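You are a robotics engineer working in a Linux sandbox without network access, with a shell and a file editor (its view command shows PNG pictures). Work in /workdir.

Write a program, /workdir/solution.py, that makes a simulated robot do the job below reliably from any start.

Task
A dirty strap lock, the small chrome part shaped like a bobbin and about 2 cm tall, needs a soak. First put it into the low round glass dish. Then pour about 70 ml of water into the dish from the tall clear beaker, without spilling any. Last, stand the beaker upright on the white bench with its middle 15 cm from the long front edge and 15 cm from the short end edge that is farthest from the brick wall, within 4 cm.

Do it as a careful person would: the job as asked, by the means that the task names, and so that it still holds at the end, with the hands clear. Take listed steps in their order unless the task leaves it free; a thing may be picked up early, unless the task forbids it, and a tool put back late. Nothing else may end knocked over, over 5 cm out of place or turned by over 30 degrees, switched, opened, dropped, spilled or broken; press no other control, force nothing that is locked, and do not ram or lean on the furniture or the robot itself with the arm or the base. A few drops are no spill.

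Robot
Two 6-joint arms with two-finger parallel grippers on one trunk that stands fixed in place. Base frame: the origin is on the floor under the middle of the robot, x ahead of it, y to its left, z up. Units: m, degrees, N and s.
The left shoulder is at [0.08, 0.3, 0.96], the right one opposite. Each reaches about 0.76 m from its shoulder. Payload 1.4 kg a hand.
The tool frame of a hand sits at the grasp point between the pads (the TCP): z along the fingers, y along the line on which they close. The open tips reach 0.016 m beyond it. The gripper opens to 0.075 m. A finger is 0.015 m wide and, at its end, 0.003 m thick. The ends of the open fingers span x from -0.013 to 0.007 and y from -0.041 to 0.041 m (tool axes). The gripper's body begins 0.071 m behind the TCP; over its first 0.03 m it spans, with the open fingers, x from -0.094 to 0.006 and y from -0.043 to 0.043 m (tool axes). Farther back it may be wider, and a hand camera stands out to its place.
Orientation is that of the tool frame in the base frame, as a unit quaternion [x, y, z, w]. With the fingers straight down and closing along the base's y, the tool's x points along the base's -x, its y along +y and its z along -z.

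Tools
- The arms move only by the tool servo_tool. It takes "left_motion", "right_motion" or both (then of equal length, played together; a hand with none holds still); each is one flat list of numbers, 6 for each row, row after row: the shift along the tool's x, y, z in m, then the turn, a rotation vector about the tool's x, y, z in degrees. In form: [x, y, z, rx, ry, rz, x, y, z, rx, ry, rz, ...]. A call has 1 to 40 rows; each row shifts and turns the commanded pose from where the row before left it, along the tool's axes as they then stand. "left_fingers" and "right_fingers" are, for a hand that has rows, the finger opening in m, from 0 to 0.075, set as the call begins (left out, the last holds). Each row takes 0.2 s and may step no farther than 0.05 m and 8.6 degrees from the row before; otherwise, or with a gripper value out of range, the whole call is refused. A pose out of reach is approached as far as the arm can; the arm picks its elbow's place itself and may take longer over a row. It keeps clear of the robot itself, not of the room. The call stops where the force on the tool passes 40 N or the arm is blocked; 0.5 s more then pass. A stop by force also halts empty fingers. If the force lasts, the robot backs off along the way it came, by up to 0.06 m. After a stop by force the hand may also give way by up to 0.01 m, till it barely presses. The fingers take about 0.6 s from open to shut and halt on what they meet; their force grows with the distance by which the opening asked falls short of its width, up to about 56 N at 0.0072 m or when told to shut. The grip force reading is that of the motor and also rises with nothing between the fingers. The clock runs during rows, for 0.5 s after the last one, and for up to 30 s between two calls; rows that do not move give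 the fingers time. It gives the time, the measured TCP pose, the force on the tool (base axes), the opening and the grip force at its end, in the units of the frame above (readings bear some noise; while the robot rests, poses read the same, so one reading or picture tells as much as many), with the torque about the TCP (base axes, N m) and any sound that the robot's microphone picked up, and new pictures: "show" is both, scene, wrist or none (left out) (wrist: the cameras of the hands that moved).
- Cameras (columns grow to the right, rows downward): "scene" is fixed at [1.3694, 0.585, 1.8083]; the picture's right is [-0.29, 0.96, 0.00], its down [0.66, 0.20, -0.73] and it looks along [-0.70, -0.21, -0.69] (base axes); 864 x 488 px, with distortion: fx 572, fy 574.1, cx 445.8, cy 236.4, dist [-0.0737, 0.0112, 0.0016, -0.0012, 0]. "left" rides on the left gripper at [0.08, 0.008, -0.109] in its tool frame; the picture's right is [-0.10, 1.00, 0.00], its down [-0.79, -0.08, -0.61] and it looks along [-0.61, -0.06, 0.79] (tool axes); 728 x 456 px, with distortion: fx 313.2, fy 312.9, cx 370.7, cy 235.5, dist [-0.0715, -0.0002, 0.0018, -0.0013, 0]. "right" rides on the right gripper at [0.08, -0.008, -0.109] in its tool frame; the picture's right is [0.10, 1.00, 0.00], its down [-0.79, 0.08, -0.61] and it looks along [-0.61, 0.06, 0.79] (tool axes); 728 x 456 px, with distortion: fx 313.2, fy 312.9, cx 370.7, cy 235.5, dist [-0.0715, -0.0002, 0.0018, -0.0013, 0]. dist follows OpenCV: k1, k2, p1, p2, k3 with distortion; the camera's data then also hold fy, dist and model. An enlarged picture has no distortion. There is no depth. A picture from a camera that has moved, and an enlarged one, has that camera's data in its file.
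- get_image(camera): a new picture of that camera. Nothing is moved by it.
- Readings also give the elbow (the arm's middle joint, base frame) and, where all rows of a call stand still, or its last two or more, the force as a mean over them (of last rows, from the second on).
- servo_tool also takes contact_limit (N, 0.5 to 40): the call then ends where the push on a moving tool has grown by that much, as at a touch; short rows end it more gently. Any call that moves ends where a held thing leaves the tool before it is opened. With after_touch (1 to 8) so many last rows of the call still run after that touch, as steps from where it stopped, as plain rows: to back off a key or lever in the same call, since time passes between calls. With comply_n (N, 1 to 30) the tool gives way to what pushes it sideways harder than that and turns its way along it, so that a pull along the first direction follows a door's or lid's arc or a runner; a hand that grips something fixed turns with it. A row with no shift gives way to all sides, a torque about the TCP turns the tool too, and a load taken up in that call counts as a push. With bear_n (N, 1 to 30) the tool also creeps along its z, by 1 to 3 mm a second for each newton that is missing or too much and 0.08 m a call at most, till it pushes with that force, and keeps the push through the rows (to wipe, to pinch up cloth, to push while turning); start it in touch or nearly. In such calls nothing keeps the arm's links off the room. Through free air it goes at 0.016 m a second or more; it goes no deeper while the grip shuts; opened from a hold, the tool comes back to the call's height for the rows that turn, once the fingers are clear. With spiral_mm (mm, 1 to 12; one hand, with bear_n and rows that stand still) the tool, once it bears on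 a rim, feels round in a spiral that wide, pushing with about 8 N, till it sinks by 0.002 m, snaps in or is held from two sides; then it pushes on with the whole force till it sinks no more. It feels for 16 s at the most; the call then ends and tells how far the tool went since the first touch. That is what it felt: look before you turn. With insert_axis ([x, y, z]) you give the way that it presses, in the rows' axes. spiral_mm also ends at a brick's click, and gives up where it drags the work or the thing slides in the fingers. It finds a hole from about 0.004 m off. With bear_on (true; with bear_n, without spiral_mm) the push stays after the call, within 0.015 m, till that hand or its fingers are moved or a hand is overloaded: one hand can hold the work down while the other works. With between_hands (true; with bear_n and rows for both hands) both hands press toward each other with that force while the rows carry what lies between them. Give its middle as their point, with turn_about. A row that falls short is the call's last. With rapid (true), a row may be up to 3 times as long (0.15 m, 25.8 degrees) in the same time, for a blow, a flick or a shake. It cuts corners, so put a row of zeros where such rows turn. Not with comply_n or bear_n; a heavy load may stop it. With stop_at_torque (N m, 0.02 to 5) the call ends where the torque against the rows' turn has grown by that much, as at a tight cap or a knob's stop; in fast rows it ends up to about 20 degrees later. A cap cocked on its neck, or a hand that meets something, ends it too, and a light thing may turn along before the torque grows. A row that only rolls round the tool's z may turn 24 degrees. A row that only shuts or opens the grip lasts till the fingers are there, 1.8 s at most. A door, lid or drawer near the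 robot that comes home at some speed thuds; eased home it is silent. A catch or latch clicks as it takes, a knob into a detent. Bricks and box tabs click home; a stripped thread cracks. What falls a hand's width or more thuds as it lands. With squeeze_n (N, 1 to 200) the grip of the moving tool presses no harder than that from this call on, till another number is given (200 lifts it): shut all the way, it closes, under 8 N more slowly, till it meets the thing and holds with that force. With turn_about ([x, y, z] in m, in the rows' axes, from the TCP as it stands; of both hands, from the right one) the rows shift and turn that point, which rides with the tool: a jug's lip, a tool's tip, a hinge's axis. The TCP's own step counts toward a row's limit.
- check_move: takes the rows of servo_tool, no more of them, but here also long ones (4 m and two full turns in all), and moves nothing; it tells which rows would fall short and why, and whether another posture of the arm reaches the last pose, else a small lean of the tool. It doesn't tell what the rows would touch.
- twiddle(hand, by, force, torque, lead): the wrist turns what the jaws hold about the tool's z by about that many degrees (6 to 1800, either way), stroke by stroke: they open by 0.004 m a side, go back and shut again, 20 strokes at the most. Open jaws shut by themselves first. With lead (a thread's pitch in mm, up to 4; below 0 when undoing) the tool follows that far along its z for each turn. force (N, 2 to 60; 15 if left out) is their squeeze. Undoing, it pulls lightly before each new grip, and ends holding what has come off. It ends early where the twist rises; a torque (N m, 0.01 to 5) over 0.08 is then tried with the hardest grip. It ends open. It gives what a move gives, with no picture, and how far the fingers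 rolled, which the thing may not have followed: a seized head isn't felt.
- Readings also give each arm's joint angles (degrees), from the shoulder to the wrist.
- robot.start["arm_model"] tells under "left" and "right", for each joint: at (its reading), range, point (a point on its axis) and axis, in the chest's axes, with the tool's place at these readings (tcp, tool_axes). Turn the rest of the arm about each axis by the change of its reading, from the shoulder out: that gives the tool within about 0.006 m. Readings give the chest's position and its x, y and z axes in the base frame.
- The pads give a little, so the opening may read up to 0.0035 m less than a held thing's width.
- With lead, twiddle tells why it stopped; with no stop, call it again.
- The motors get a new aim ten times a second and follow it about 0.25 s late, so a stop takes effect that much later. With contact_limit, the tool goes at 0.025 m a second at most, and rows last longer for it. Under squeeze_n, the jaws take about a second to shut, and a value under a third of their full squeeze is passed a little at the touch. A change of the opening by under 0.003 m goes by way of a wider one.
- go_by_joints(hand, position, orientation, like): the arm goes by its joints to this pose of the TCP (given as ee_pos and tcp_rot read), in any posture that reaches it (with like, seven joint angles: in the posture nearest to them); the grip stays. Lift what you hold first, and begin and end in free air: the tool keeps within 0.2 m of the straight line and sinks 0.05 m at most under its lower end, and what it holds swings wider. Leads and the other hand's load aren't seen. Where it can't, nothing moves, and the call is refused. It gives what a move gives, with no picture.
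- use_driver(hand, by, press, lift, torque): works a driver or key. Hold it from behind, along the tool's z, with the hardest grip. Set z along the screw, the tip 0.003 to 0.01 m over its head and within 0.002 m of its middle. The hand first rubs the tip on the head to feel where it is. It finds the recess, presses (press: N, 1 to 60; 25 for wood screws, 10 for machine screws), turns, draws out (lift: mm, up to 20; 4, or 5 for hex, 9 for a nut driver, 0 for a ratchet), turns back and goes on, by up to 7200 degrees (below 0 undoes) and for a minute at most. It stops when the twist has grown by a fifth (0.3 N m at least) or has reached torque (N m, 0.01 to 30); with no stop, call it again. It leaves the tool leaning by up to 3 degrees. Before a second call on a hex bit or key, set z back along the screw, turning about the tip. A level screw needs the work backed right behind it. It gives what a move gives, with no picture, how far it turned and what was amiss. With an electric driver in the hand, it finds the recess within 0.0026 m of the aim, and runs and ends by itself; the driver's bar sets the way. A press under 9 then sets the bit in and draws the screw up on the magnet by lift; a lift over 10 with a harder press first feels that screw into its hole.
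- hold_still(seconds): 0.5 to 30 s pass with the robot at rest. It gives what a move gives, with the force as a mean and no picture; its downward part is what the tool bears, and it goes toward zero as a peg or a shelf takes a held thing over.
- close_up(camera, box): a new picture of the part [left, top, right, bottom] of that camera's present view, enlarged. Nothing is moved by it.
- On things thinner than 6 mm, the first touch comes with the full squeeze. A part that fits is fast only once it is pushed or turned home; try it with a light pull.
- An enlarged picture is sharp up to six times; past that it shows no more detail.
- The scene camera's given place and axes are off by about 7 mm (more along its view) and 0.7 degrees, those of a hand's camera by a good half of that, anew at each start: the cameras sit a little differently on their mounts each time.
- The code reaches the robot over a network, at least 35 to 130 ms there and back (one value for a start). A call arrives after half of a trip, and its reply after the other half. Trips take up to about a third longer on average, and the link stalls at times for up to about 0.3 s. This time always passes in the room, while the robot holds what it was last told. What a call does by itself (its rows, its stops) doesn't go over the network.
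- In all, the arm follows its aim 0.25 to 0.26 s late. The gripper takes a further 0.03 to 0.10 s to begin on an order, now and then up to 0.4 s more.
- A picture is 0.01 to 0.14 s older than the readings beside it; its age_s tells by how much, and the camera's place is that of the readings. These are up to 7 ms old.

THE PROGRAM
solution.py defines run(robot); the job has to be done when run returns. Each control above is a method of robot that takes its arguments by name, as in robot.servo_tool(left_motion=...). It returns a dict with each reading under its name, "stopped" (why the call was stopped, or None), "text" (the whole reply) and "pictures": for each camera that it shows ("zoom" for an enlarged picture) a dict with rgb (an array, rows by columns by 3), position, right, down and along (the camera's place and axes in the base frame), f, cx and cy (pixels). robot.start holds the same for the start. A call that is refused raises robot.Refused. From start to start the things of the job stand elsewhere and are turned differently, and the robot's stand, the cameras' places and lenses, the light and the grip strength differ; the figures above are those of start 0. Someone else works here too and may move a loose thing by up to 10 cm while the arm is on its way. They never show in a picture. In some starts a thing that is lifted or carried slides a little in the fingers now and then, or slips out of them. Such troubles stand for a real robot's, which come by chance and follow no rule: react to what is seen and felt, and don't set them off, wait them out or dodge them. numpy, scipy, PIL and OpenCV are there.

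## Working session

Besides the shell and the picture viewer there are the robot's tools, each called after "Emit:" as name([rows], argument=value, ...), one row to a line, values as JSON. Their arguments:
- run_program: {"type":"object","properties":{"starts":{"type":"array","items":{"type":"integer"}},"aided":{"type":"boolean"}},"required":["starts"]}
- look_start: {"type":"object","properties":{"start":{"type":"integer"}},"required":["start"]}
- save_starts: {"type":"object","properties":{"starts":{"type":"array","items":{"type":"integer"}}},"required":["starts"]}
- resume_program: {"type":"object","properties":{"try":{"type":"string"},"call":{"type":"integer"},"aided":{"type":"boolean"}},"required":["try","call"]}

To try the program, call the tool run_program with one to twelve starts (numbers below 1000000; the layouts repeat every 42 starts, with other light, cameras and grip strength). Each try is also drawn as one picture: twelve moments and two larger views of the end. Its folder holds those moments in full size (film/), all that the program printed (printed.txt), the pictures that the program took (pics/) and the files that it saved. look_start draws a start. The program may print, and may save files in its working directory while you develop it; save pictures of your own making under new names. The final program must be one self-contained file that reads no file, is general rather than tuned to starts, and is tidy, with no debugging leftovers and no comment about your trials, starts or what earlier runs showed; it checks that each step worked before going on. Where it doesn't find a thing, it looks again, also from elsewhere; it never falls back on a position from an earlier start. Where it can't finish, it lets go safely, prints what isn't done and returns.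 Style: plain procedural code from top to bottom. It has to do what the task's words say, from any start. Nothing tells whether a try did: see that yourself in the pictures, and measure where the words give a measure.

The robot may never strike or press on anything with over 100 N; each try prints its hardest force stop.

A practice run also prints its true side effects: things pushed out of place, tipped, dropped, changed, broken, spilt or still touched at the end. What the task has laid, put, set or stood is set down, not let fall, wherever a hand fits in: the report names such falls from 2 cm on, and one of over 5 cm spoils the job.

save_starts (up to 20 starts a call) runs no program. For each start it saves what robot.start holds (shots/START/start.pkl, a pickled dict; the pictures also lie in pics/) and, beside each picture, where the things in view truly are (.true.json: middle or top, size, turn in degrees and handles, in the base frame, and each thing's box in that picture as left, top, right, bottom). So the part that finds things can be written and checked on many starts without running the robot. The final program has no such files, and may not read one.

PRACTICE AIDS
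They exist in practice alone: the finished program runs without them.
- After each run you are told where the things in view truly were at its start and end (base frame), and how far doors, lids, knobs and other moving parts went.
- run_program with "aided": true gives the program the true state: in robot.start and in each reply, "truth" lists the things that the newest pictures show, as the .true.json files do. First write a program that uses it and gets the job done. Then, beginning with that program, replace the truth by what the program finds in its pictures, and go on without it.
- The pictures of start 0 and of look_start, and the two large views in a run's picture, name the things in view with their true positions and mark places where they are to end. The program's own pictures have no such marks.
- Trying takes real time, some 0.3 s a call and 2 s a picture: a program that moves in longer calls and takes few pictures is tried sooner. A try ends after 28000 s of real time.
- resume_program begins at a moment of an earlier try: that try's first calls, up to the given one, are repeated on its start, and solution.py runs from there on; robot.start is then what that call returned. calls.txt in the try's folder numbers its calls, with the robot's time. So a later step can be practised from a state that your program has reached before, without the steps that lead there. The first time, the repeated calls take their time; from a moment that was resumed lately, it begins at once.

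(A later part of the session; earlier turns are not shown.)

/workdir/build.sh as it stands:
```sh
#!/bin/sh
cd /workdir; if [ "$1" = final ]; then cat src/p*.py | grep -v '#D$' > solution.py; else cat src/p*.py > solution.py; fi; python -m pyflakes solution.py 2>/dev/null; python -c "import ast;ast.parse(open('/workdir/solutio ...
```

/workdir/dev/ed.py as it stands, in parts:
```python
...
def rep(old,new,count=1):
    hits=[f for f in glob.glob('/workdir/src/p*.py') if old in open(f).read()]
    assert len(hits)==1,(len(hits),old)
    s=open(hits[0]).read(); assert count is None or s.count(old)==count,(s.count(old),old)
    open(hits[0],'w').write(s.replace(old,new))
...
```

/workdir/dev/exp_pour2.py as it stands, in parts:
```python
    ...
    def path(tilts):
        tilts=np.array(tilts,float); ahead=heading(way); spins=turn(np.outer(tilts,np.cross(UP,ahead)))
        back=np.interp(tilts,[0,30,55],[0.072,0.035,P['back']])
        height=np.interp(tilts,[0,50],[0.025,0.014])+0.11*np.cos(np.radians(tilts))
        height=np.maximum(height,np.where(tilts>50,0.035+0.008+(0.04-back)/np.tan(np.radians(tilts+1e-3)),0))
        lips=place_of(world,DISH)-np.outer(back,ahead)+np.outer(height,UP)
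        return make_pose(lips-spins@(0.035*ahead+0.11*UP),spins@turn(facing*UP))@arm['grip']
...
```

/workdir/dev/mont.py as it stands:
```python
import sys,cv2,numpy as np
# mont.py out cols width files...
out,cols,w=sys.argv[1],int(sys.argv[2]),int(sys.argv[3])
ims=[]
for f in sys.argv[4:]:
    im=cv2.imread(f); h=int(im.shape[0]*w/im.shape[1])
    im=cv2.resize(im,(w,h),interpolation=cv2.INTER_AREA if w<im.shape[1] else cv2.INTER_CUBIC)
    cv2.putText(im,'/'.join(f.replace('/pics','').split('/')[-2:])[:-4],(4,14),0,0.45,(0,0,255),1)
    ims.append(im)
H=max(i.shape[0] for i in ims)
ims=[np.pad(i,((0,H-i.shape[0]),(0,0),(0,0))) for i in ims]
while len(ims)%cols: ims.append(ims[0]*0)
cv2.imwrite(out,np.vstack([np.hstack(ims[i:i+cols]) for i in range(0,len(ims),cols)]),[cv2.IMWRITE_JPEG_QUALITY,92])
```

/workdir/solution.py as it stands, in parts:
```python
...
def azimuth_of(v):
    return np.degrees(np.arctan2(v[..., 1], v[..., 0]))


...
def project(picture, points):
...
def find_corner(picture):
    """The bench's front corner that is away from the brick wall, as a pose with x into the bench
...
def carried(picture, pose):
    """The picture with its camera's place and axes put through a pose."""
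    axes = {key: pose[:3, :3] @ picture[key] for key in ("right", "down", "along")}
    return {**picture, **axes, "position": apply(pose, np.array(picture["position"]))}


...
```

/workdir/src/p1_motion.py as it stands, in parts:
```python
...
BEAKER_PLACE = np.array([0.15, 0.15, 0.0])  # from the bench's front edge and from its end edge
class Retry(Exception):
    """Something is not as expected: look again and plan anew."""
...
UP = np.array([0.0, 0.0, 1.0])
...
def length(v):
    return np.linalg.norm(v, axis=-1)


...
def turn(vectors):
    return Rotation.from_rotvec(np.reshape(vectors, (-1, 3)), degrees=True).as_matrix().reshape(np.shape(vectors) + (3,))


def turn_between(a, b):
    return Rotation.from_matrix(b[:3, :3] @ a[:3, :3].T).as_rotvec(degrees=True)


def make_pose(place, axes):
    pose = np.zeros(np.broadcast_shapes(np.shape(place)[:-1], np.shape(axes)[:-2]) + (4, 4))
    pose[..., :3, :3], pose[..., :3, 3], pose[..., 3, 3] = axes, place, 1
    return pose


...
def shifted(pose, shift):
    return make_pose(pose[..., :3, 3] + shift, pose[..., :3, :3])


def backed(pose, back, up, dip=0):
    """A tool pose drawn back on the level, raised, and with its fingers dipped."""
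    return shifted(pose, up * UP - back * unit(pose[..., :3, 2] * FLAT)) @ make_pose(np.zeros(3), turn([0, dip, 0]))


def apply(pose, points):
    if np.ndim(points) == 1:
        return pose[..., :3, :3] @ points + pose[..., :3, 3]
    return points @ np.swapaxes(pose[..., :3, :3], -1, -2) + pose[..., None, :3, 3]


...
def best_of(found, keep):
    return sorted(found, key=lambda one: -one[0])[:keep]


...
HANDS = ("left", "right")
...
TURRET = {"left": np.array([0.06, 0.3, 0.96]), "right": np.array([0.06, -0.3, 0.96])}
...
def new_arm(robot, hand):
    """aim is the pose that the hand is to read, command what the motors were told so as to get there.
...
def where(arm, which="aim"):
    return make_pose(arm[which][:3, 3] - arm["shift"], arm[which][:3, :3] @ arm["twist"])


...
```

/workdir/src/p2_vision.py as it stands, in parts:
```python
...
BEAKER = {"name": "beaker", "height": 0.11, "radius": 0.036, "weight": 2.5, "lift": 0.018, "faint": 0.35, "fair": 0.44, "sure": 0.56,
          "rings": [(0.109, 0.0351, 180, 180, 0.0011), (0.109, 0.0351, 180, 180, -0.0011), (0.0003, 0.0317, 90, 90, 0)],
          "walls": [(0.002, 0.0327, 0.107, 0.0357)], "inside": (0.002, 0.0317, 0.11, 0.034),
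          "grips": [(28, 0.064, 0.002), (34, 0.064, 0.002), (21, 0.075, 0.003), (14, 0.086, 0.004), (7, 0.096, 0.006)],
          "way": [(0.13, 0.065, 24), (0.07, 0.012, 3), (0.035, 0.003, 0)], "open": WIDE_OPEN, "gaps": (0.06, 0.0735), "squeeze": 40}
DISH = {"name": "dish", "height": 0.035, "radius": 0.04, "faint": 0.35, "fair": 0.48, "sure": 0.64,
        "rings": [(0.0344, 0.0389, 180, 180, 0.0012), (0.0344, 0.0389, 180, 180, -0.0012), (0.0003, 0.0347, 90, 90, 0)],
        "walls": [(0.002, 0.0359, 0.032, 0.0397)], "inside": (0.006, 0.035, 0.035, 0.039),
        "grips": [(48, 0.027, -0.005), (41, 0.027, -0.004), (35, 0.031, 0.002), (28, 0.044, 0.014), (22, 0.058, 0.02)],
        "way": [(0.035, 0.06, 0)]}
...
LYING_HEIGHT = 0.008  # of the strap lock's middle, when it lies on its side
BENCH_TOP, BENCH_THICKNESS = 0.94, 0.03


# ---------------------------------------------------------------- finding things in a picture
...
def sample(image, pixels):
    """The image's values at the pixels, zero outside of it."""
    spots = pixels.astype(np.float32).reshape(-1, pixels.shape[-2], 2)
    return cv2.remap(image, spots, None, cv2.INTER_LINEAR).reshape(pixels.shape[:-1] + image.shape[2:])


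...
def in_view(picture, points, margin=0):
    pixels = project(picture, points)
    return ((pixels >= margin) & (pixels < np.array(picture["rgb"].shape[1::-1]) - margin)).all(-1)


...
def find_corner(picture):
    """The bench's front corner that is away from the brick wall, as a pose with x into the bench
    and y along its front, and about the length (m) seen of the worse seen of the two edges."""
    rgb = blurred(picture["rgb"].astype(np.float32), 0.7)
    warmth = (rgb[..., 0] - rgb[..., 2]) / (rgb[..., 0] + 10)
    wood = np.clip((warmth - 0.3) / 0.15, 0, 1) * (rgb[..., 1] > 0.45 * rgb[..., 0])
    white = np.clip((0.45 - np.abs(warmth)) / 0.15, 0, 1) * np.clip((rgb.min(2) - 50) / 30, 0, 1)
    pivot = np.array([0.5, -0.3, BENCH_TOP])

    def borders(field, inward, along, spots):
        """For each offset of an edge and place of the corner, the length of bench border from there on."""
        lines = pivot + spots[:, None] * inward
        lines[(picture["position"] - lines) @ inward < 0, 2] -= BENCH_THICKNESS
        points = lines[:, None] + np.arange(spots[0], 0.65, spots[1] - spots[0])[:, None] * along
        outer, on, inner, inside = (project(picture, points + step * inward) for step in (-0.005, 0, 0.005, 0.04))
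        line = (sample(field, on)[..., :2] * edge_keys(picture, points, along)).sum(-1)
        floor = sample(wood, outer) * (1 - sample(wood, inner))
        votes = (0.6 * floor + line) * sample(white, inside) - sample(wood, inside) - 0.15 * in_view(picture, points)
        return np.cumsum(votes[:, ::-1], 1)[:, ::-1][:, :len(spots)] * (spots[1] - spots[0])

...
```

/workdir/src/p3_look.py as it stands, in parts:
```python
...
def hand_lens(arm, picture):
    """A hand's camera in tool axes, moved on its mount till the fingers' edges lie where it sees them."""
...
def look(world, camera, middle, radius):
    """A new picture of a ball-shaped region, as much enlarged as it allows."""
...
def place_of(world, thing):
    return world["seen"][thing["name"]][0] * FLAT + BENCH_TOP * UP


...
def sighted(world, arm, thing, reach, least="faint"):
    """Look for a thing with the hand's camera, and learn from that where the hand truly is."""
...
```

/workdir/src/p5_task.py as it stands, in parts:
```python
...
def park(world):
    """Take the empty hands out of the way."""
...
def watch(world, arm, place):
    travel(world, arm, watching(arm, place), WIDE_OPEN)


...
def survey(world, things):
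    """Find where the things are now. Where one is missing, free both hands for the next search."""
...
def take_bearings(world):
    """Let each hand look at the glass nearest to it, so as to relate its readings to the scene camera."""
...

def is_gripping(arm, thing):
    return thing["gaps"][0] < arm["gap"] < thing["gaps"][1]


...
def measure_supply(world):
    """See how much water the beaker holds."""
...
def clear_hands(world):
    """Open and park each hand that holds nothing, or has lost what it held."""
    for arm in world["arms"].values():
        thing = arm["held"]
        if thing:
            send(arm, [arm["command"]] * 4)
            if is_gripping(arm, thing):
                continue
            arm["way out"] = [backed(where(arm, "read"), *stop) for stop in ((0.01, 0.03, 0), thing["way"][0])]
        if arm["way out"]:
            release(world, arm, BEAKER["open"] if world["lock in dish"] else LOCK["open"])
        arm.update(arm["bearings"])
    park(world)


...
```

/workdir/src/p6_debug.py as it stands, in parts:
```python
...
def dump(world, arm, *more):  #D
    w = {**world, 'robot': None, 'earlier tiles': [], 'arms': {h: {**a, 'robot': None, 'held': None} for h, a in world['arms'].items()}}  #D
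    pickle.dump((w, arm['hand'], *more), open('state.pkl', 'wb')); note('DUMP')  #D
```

View /workdir/dev/m.jpg

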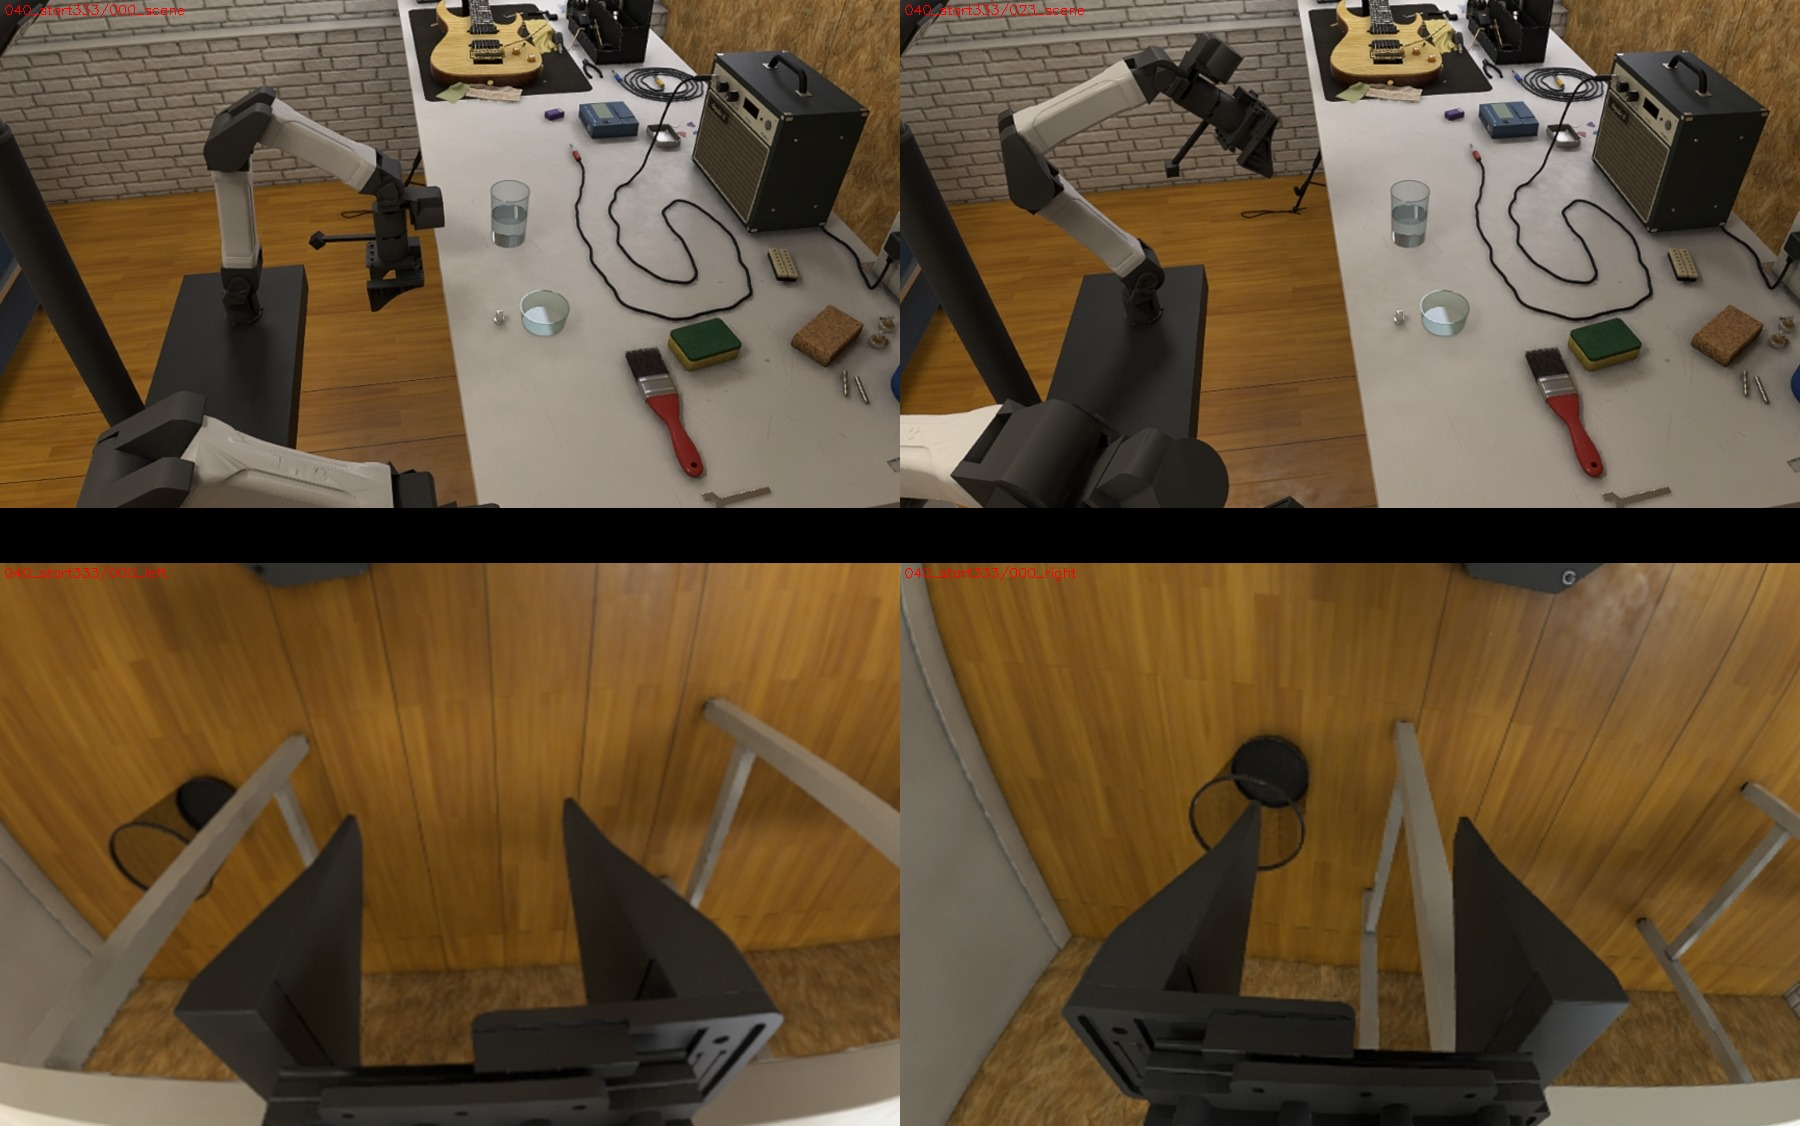

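View /workdir/runs/040_start325/film.png

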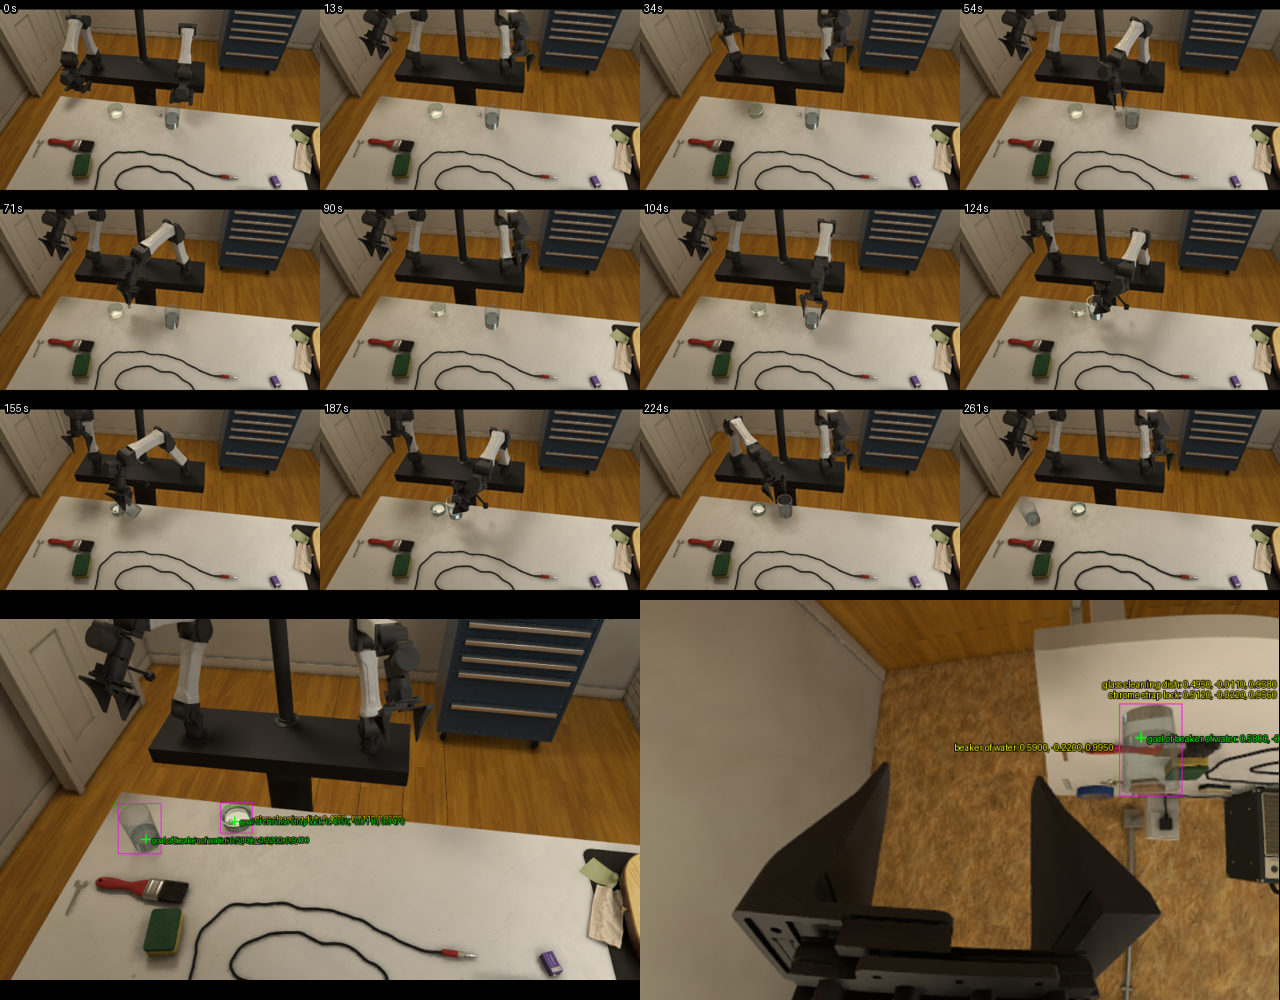

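View /workdir/runs/040_start329/film.png

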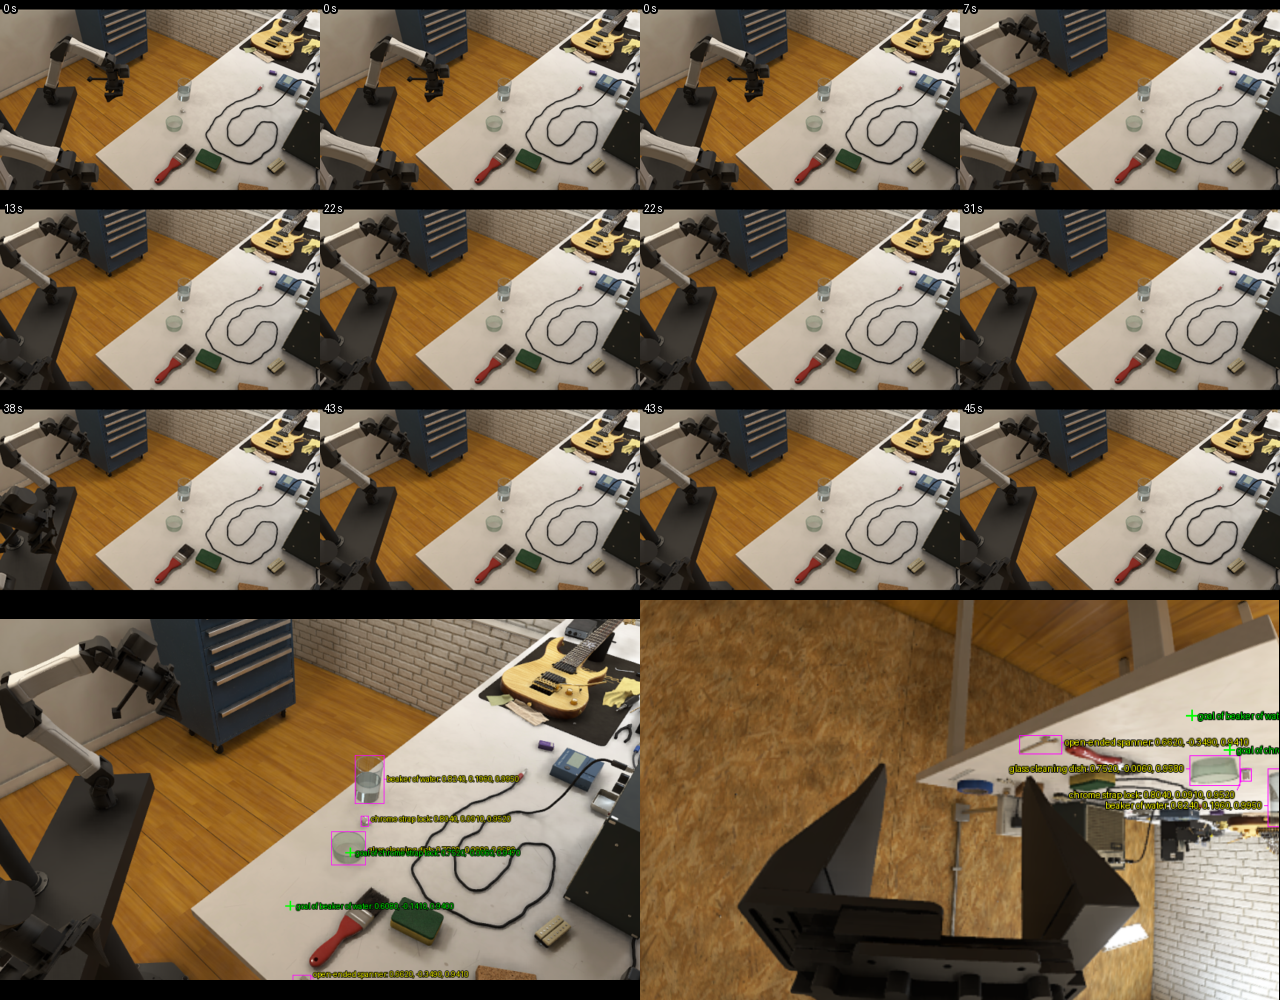

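```bash
cd /workdir; awk '$1>155' runs/040_start325/calls.txt | awk '{printf "%s:%s:%s ", $1,$2,substr($4,1,5)}'; echo; ls runs/040_start325/pics/*.png | tail -36 | xargs -n1 basename | tr '\n' ' '; python dev/mont.py dev/m.jpg 5 380 $(ls runs/040_start325/pics/*.png | tail -33 | head -25); ls shots | wc -l; grep -n "def get_ready" -A16 src/p5_task.py; grep -n "def find_corner" -A32 src/p2_vision.py | tail -5; cat dev/ed.py
```

```text
156:163.8:close 157:165.3:servo 158:167.4:hold_ 159:167.4:close 160:167.7:close 161:168.9:hold_ 162:168.9:close 163:169.2:close 164:169.4:close 165:170.7:servo 166:172.7:hold_ 167:172.8:close 168:173.0:close 169:177.1:servo 170:180.7:hold_ 171:187.2:servo 172:188.0:servo 173:191.6:hold_ 174:191.7:close 175:192.1:close 176:192.5:close 177:192.7:close 178:195.5:servo 179:198.7:servo 180:198.7:close 181:199.1:close 182:201.8:servo 183:201.8:close 184:202.2:close 185:204.3:servo 186:205.1:servo 187:205.9:servo 188:208.2:servo 189:212.2:servo 190:215.1:servo 191:215.1:close 192:220.4:servo 193:220.4:close 194:221.2:close 195:221.5:close 196:223.7:servo 197:224.6:servo 198:224.7:close 199:226.4:servo 200:226.5:close 201:226.9:close 202:227.3:close 203:229.8:servo 204:230.6:servo 205:232.6:servo 206:234.1:servo 207:234.9:servo 208:235.0:close 209:239.0:servo 210:239.1:close 211:243.0:servo 212:243.0:close 213:243.4:close 214:246.9:servo 215:246.9:close 216:247.3:close 217:248.2:servo 218:249.0:servo 219:250.8:servo 220:251.7:servo 221:252.4:servo 222:254.2:servo 223:258.2:servo 224:261.0:servo 225:261.1:close 
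171_zoom.png 173_zoom.png 174_zoom.png 177_zoom.png 178_zoom.png 179_zoom.png 182_zoom.png 183_zoom.png 185_zoom.png 186_zoom.png 187_zoom.png 191_zoom.png 192_zoom.png 199_zoom.png 200_zoom.png 201_zoom.png 202_zoom.png 206_zoom.png 207_zoom.png 209_zoom.png 210_zoom.png 218_zoom.png 220_zoom.png 221_zoom.png 222_zoom.png 226_zoom.png 228_zoom.png 229_zoom.png 230_zoom.png 236_zoom.png 239_zoom.png 241_zoom.png 242_zoom.png 244_zoom.png 245_zoom.png 255_zoom.png 60
426:def get_ready(world):
427-    """Find the bench, the things and the water's level, and relate the arms to the scene camera."""
428-    picture = world["robot"].get_image(camera="scene")["pictures"]["scene"]
429-    world["bench"], edge_seen = find_corner(carried(picture, np.eye(4)))
430-    if edge_seen < 0.035:
431-        raise Retry("the bench's corner is not seen")
432-    survey(world, [BEAKER])
433-    park(world)
434-    survey(world, [DISH])
435-    take_bearings(world)
436-    measure_supply(world)
437-    survey(world, THINGS)
438-
439-
440-def handle(world, thing, ending_cost, ending, is_done):
441-    """Get a thing into a hand that can do a step, by way of the bench where needed, and do the step."""
442-    for _ in range(8):
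258-            front, end = borders(field, x, y, spots), borders(field, y, x, spots).T
259-            i, j = np.unravel_index((front + end).argmax(), front.shape)
260-            found.append((front[i, j] + end[i, j], angle, pivot + spots[i] * x + spots[j] * y, min(front[i, j], end[i, j])))
261-        _, yaw, pivot, seen = best_of(found, 1)[0]
262-    return make_pose(pivot, turn(yaw * UP)), seen
import glob,re
def rep(old,new,count=1):
    hits=[f for f in glob.glob('/workdir/src/p*.py') if old in open(f).read()]
    assert len(hits)==1,(len(hits),old)
    s=open(hits[0]).read(); assert count is None or s.count(old)==count,(s.count(old),old)
    open(hits[0],'w').write(s.replace(old,new))
def redef(name,new):
    for f in glob.glob('/workdir/src/p*.py'):
        s=open(f).read(); m=re.search(r'^def '+name+r'\(.*?\n(?=\n*(?:[^\s]|\Z))',s,re.S|re.M)
        if m:
            rest=s[m.end():]
            open(f,'w').write(s[:m.start()]+(new.strip('\n')+'\n'+rest if new.strip() else rest.lstrip('\n'))); return
    raise KeyError(name)
```

View /workdir/dev/m.jpg

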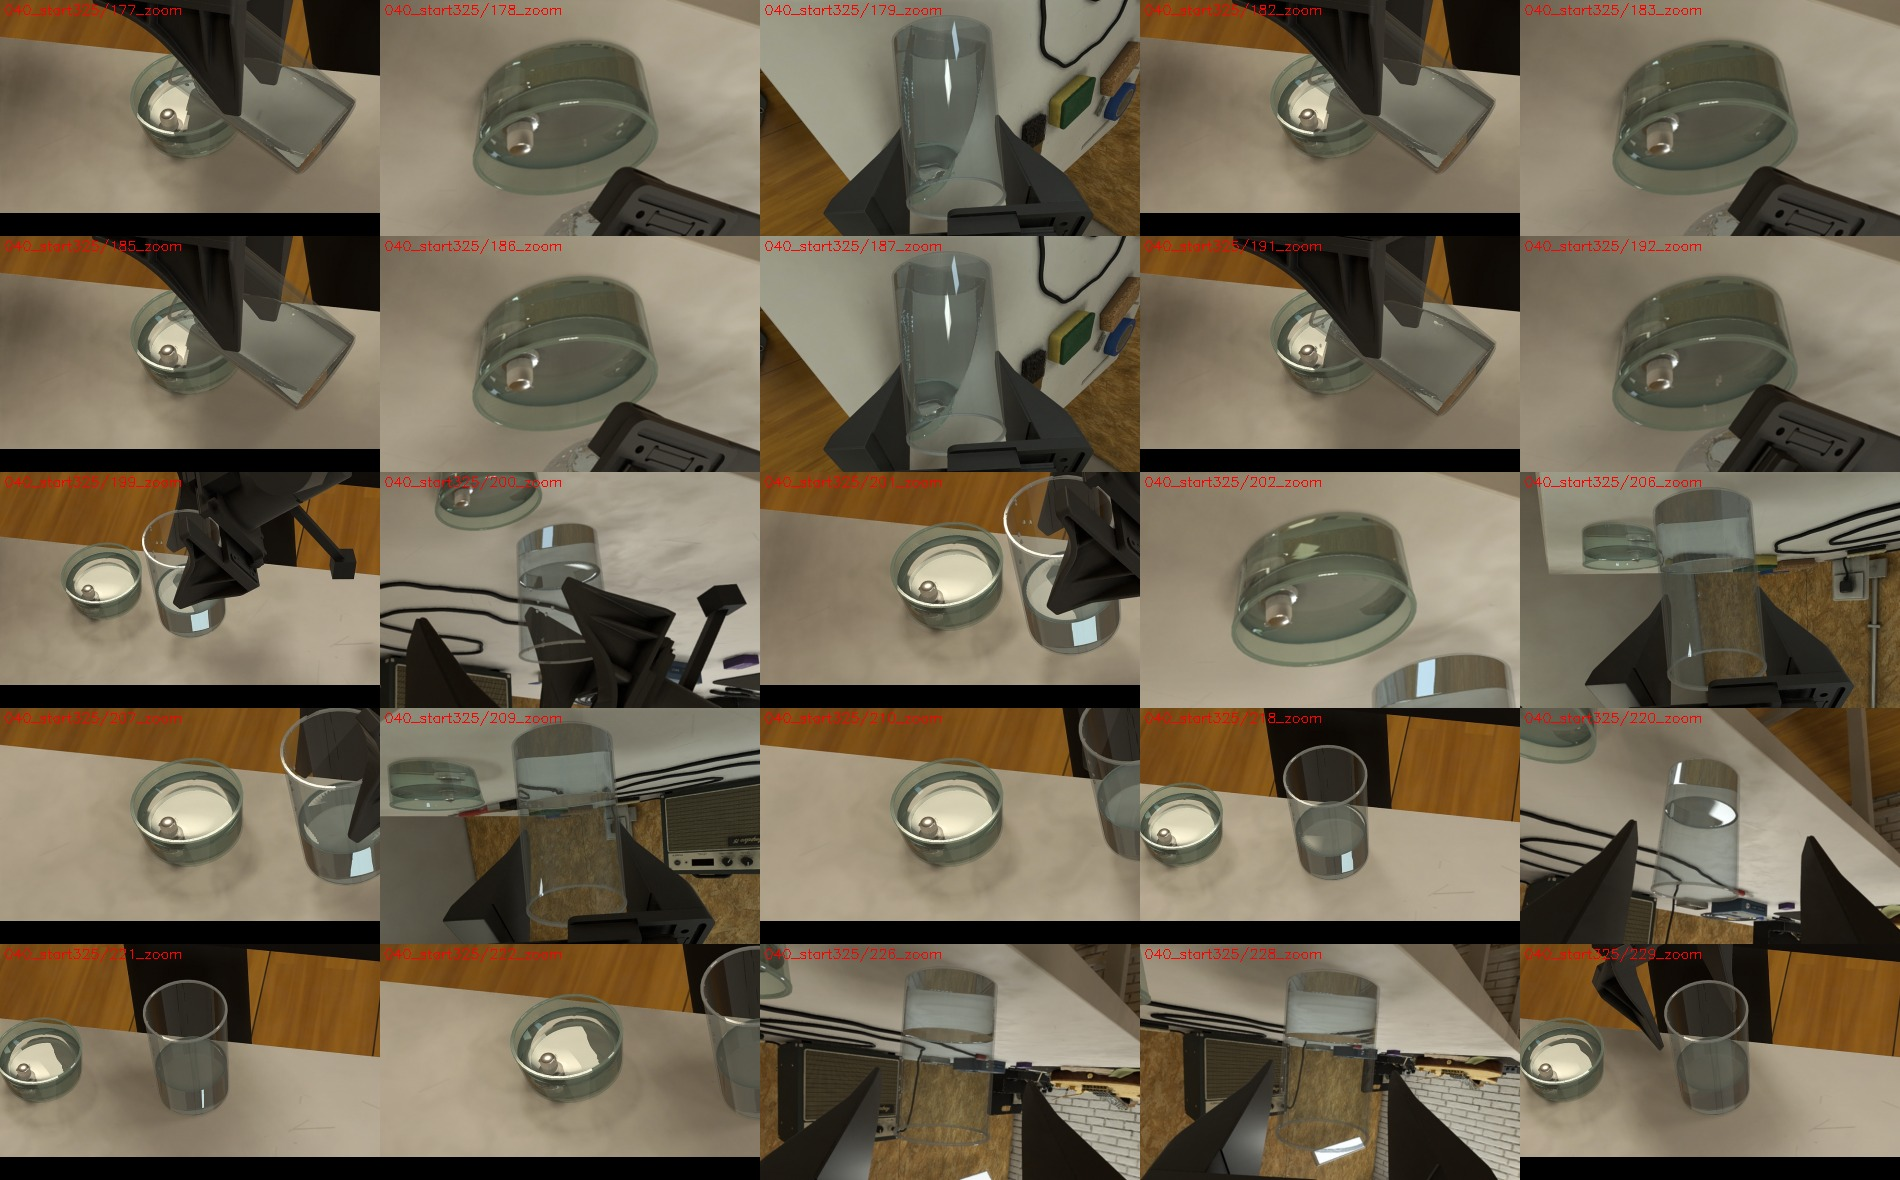

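```bash
cd /workdir; awk '$1>55 && $1<100' runs/040_start325/calls.txt | awk '{printf "%s:%s:%s ", $1,$2,substr($4,1,5)}'; echo; ls runs/040_start325/pics/*.png | sed -n 40,70p | xargs -n1 basename | tr '\n' ' '; python dev/mont.py dev/m.jpg 4 440 $(ls runs/040_start325/pics/*.png | sed -n 47,62p)
```

```text
56:61.9:servo 57:62.1:close 58:62.5:close 59:65.9:servo 60:67.3:servo 61:67.4:close 62:67.8:close 63:68.2:close 64:68.6:close 65:71.1:servo 66:71.1:close 67:71.5:close 68:73.8:servo 69:73.9:close 70:74.2:close 71:74.5:close 72:78.7:servo 73:79.4:servo 74:80.2:servo 75:81.0:servo 76:83.0:servo 77:84.9:servo 78:89.6:servo 79:89.6:close 80:90.0:close 81:90.2:close 82:92.9:servo 83:92.9:close 84:93.7:close 85:94.0:close 86:96.4:servo 87:97.2:servo 88:97.9:servo 89:98.7:servo 90:98.8:close 91:100.4:servo 92:100.5:close 93:101.0:close 94:101.3:close 95:103.9:servo 96:104.7:servo 97:105.5:servo 98:106.2:servo 99:108.2:servo 
060_zoom.png 061_zoom.png 066_zoom.png 067_zoom.png 071_zoom.png 072_zoom.png 073_zoom.png 074_zoom.png 077_zoom.png 078_zoom.png 080_zoom.png 081_zoom.png 082_zoom.png 092_zoom.png 093_zoom.png 095_zoom.png 097_zoom.png 098_zoom.png 099_zoom.png 105_zoom.png 107_zoom.png 108_zoom.png 109_zoom.png 119_zoom.png 120_zoom.png 122_zoom.png 123_zoom.png 126_zoom.png 127_zoom.png 131_zoom.png 132_zoom.png 
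```

View /workdir/dev/m.jpg

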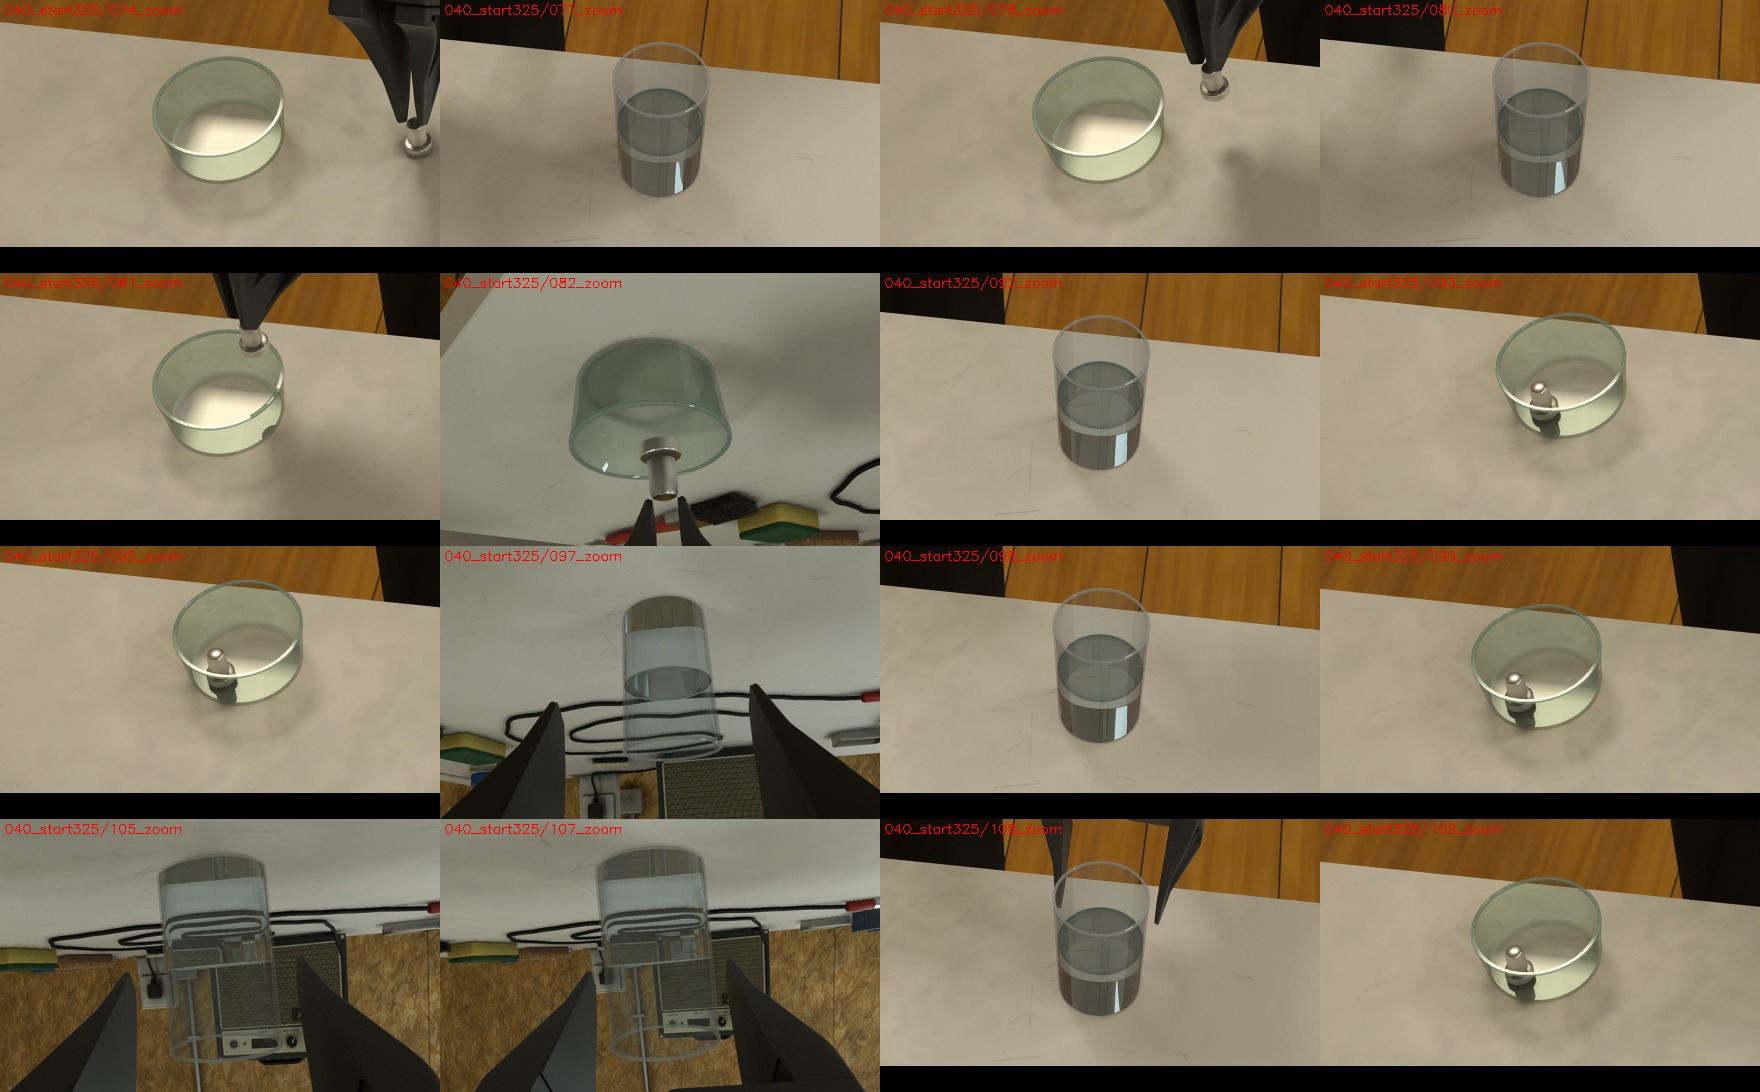

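```bash
cd /workdir; cp solution.py dev/final_v1.py; cp -r src dev/src_v1; cat > dev/t20.py <<'E'
import sys,glob,json,re,cv2,numpy as np
sys.path.insert(0,'/workdir')
import solution as S
from multiprocessing import Pool
def load(p):
    d=json.load(open(p.replace('.png','.json'))); d['rgb']=cv2.imread(p)[:,:,::-1].copy(); return S.carried(d,np.eye(4))
def one(p):
    pic=load(p); r=S.find_corner(pic); c=r[0]
    return p.split('/')[-3],p.split('/')[-1],c[:2,3].round(3),round(float(S.azimuth_of(c[:3,0])),1),np.round(r[1:],3),S.project(pic,c[:3,3]).round()
if __name__=='__main__':
    ps=sorted(sum([glob.glob('/workdir/runs/%s/pics/0[0-2][0-9]_scene.png'%a) for a in sys.argv[1:]],[]))
    ps=[p for p in ps if '000_' not in p]
    with Pool(4) as P:
        for r in P.map(one,ps): print(*r)
E
nproc; time python dev/t20.py '03[89]_*' '040_*'
```

```text
2
038_start300 001_scene.png [ 0.43 -0.25] 0.2 [0.29] [336. 433.]
038_start301 001_scene.png [ 0.428 -0.31 ] 0.0 [0.179] [367. 444.]
038_start302 001_scene.png [ 0.464 -0.425] -0.2 [0.519] [155. 218.]
038_start303 001_scene.png [ 0.478 -0.538] 0.2 [0.613] [134. 268.]
038_start304 001_scene.png [ 0.405 -0.344] -0.8 [0.505] [663. 188.]
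038_start305 001_scene.png [ 0.41  -0.466] -0.5 [0.841] [225. 173.]
038_start306 001_scene.png [ 0.44 -0.25] 0.0 [0.59] [657. 176.]
038_start307 001_scene.png [ 0.436 -0.396] -0.2 [0.618] [690. 180.]
038_start308 001_scene.png [ 0.434 -0.408] 0.2 [0.158] [700. 210.]
038_start309 001_scene.png [ 0.52  -0.198] 0.5 [0.6] [142. 275.]
038_start310 001_scene.png [ 0.446 -0.272] -0.5 [0.703] [497. 451.]
038_start311 001_scene.png [ 0.48  -0.204] 0.2 [0.282] [239. 383.]
039_start312 001_scene.png [ 0.446 -0.46 ] -0.2 [0.569] [571. 398.]
039_start313 001_scene.png [ 0.482 -0.272] 0.0 [0.113] [233. 420.]
039_start314 001_scene.png [ 0.281 -0.194] -45.0 [0.59] [197. 269.]
039_start315 001_scene.png [ 0.442 -0.25 ] -0.5 [0.046] [482. 526.]
039_start316 001_scene.png [ 0.578 -0.428] 0.0 [0.312] [400. 458.]
039_start317 001_scene.png [ 0.513 -0.448] 1.0 [0.607] [655. 168.]
039_start318 001_scene.png [ 0.38  -0.222] 0.5 [0.8] [219. 187.]
039_start319 001_scene.png [ 0.434 -0.272] -0.5 [0.174] [298. 443.]
039_start320 001_scene.png [ 0.476 -0.414] -0.5 [0.639] [666. 183.]
039_start321 001_scene.png [ 0.362 -0.438] 0.0 [0.617] [127. 292.]
039_start322 001_scene.png [ 0.474 -0.42 ] -0.2 [0.665] [589. 367.]
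039_start323 001_scene.png [ 0.428 -0.35 ] 0.0 [0.601] [666. 166.]
040_start324 001_scene.png [ 0.378 -0.322] -0.2 [0.346] [142. 370.]
040_start325 001_scene.png [ 0.435 -0.361] 0.5 [0.705] [163. 234.]
040_start326 001_scene.png [ 0.438 -0.266] 0.2 [0.471] [545. 351.]
040_start327 001_scene.png [ 0.47  -0.517] -0.5 [0.52] [635. 412.]
040_start328 001_scene.png [ 0.452 -0.424] -0.2 [0.376] [323. 422.]
040_start329 001_scene.png [ 0.395 -0.13 ] -45.2 [0.311] [260. 389.]
040_start330 001_scene.png [ 0.496 -0.422] -0.2 [0.55] [121. 308.]
040_start331 001_scene.png [ 0.432 -0.285] -0.5 [0.162] [334. 453.]
040_start332 001_scene.png [ 0.329 -0.381] 0.2 [0.278] [194. 391.]
040_start333 001_scene.png [ 0.444 -0.238] 0.0 [0.033] [467. 530.]
040_start333 023_scene.png [ 0.446 -0.242] 0.5 [0.034] [469. 532.]
040_start333 027_scene.png [ 0.446 -0.242] 0.5 [0.034] [469. 532.]
040_start334 001_scene.png [ 0.432 -0.266] -0.2 [0.162] [231. 402.]
040_start335 001_scene.png [ 0.494 -0.2  ] -0.5 [0.578] [446. 439.]
real	0m22.799s
user	0m42.535s
sys	0m0.419s
```

```bash
cd /workdir/dev; cat > e60.py <<'E'
from ed import *
rep('''    and y along its front, and about the length (m) seen of the worse seen of the two edges."""''','''    and y along its front, and about the lengths (m) seen of the front edge and of the end edge."""''')
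rep("- sample(wood, inside) - 0.15 * in_view(picture, points)","- sample(wood, inside) - 0.14 * in_view(picture, points) - 0.01")
rep("pivot + spots[i] * x + spots[j] * y, min(front[i, j], end[i, j])))","pivot + spots[i] * x + spots[j] * y, front[i, j], end[i, j]))")
rep('''        _, yaw, pivot, seen = best_of(found, 1)[0]
    return make_pose(pivot, turn(yaw * UP)), seen''','''        _, yaw, pivot, front_seen, end_seen = best_of(found, 1)[0]
    return make_pose(pivot, turn(yaw * UP)), front_seen, end_seen''')
rep("BENCH_TOP, BENCH_THICKNESS = 0.94, 0.03\n","BENCH_TOP, BENCH_THICKNESS = 0.94, 0.03\nEDGE_NEEDED = 0.1  # the length of a bench edge that has to show\n")
rep('''    world["bench"], edge_seen = find_corner(carried(picture, np.eye(4)))
    if edge_seen < 0.035:
        raise Retry("the bench's corner is not seen")
''','''    world["bench"], front_seen, end_seen = find_corner(carried(picture, np.eye(4)))
    if front_seen < EDGE_NEEDED:
        raise Retry("the bench's front edge is not seen")
''')
rep('''    take_bearings(world)
    measure_supply(world)
''','''    take_bearings(world)
    if end_seen < EDGE_NEEDED:
        find_end_by_hand(world)
    measure_supply(world)
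''')
rep('''def is_gripping(arm, thing):''','''def find_end_by_hand(world):
    """Let the nearest hand see how far the bench's end edge lies from the dish, and move the corner there."""
    bench, dish = world["bench"], place_of(world, DISH)
    arm = min(world["arms"].values(), key=lambda one: length(bench[:3, 3] - TURRET[one["hand"]]))
    for place in (dish, apply(bench, BEAKER_PLACE)):
        watch(world, arm, place)
        if sighted(world, arm, DISH, 0.05, "fair"):
            corner, _, end_seen = find_corner(look(world, arm["hand"], dish, 1.0))
            if end_seen > EDGE_NEEDED and length(turn_between(bench, corner)) < 12:
                along = (dish - bench[:3, 3]) @ bench[:3, 1] - (dish - corner[:3, 3]) @ corner[:3, 1]
                world["bench"] = shifted(bench, along * bench[:3, 1])
                return
    raise Retry("the bench's end edge is not seen")


def is_gripping(arm, thing):''')
rep('''            arm["way out"] = [backed(where(arm, "read"), *stop) for stop in ((0.01, 0.03, 0), thing["way"][0])]''',
'''            rise = (0.01, 0.03, 0) if thing is BEAKER else (0.025, 0.06, 0)
            arm["way out"] = [backed(where(arm, "read"), *stop) for stop in (rise, thing["way"][0])]''')
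E
python e60.py; cat > ../src/p7_hook.py <<'E'
def run(robot):
    world = {"robot": robot, "scene": carried(robot.start["pictures"]["scene"], np.eye(4)), "arms": {},
             "seen": {}, "seen by": {}, "alarms": 0, "earlier tiles": [], "lock in dish": False, "poured": 0.0, "allowance": np.zeros(3)}
    for hand in HANDS:
        arm = world["arms"][hand] = new_arm(robot, hand)
        arm["lens"] = hand_lens(arm, robot.start["pictures"][hand])
    bench, f, e = find_corner(world["scene"]); world["bench"] = bench
    survey(world, [BEAKER]); park(world); survey(world, [DISH]); take_bearings(world)
    dish = place_of(world, DISH); arm = world["arms"]["right"]
    print('scene', 1000 * apply(np.linalg.inv(bench), dish)[:2], '%.2f %.2f' % (f, e))
    out = []
    for place in (dish, apply(bench, BEAKER_PLACE)):
        watch(world, arm, place)
        ok = sighted(world, arm, DISH, 0.05, "fair")
        pic = look(world, "right", dish, 1.0); out.append((pic, bench, dish, ok))
        c, f, e = find_corner(pic)
        print('hand', ok, 1000 * apply(np.linalg.inv(c), dish)[:2], '%.2f %.2f' % (f, e), '%.1f' % turn_between(bench, c)[2])
    pickle.dump(out, open('corner.pkl', 'wb'))
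E
cd ..; ./build.sh
```

```text
1568 solution.py
```

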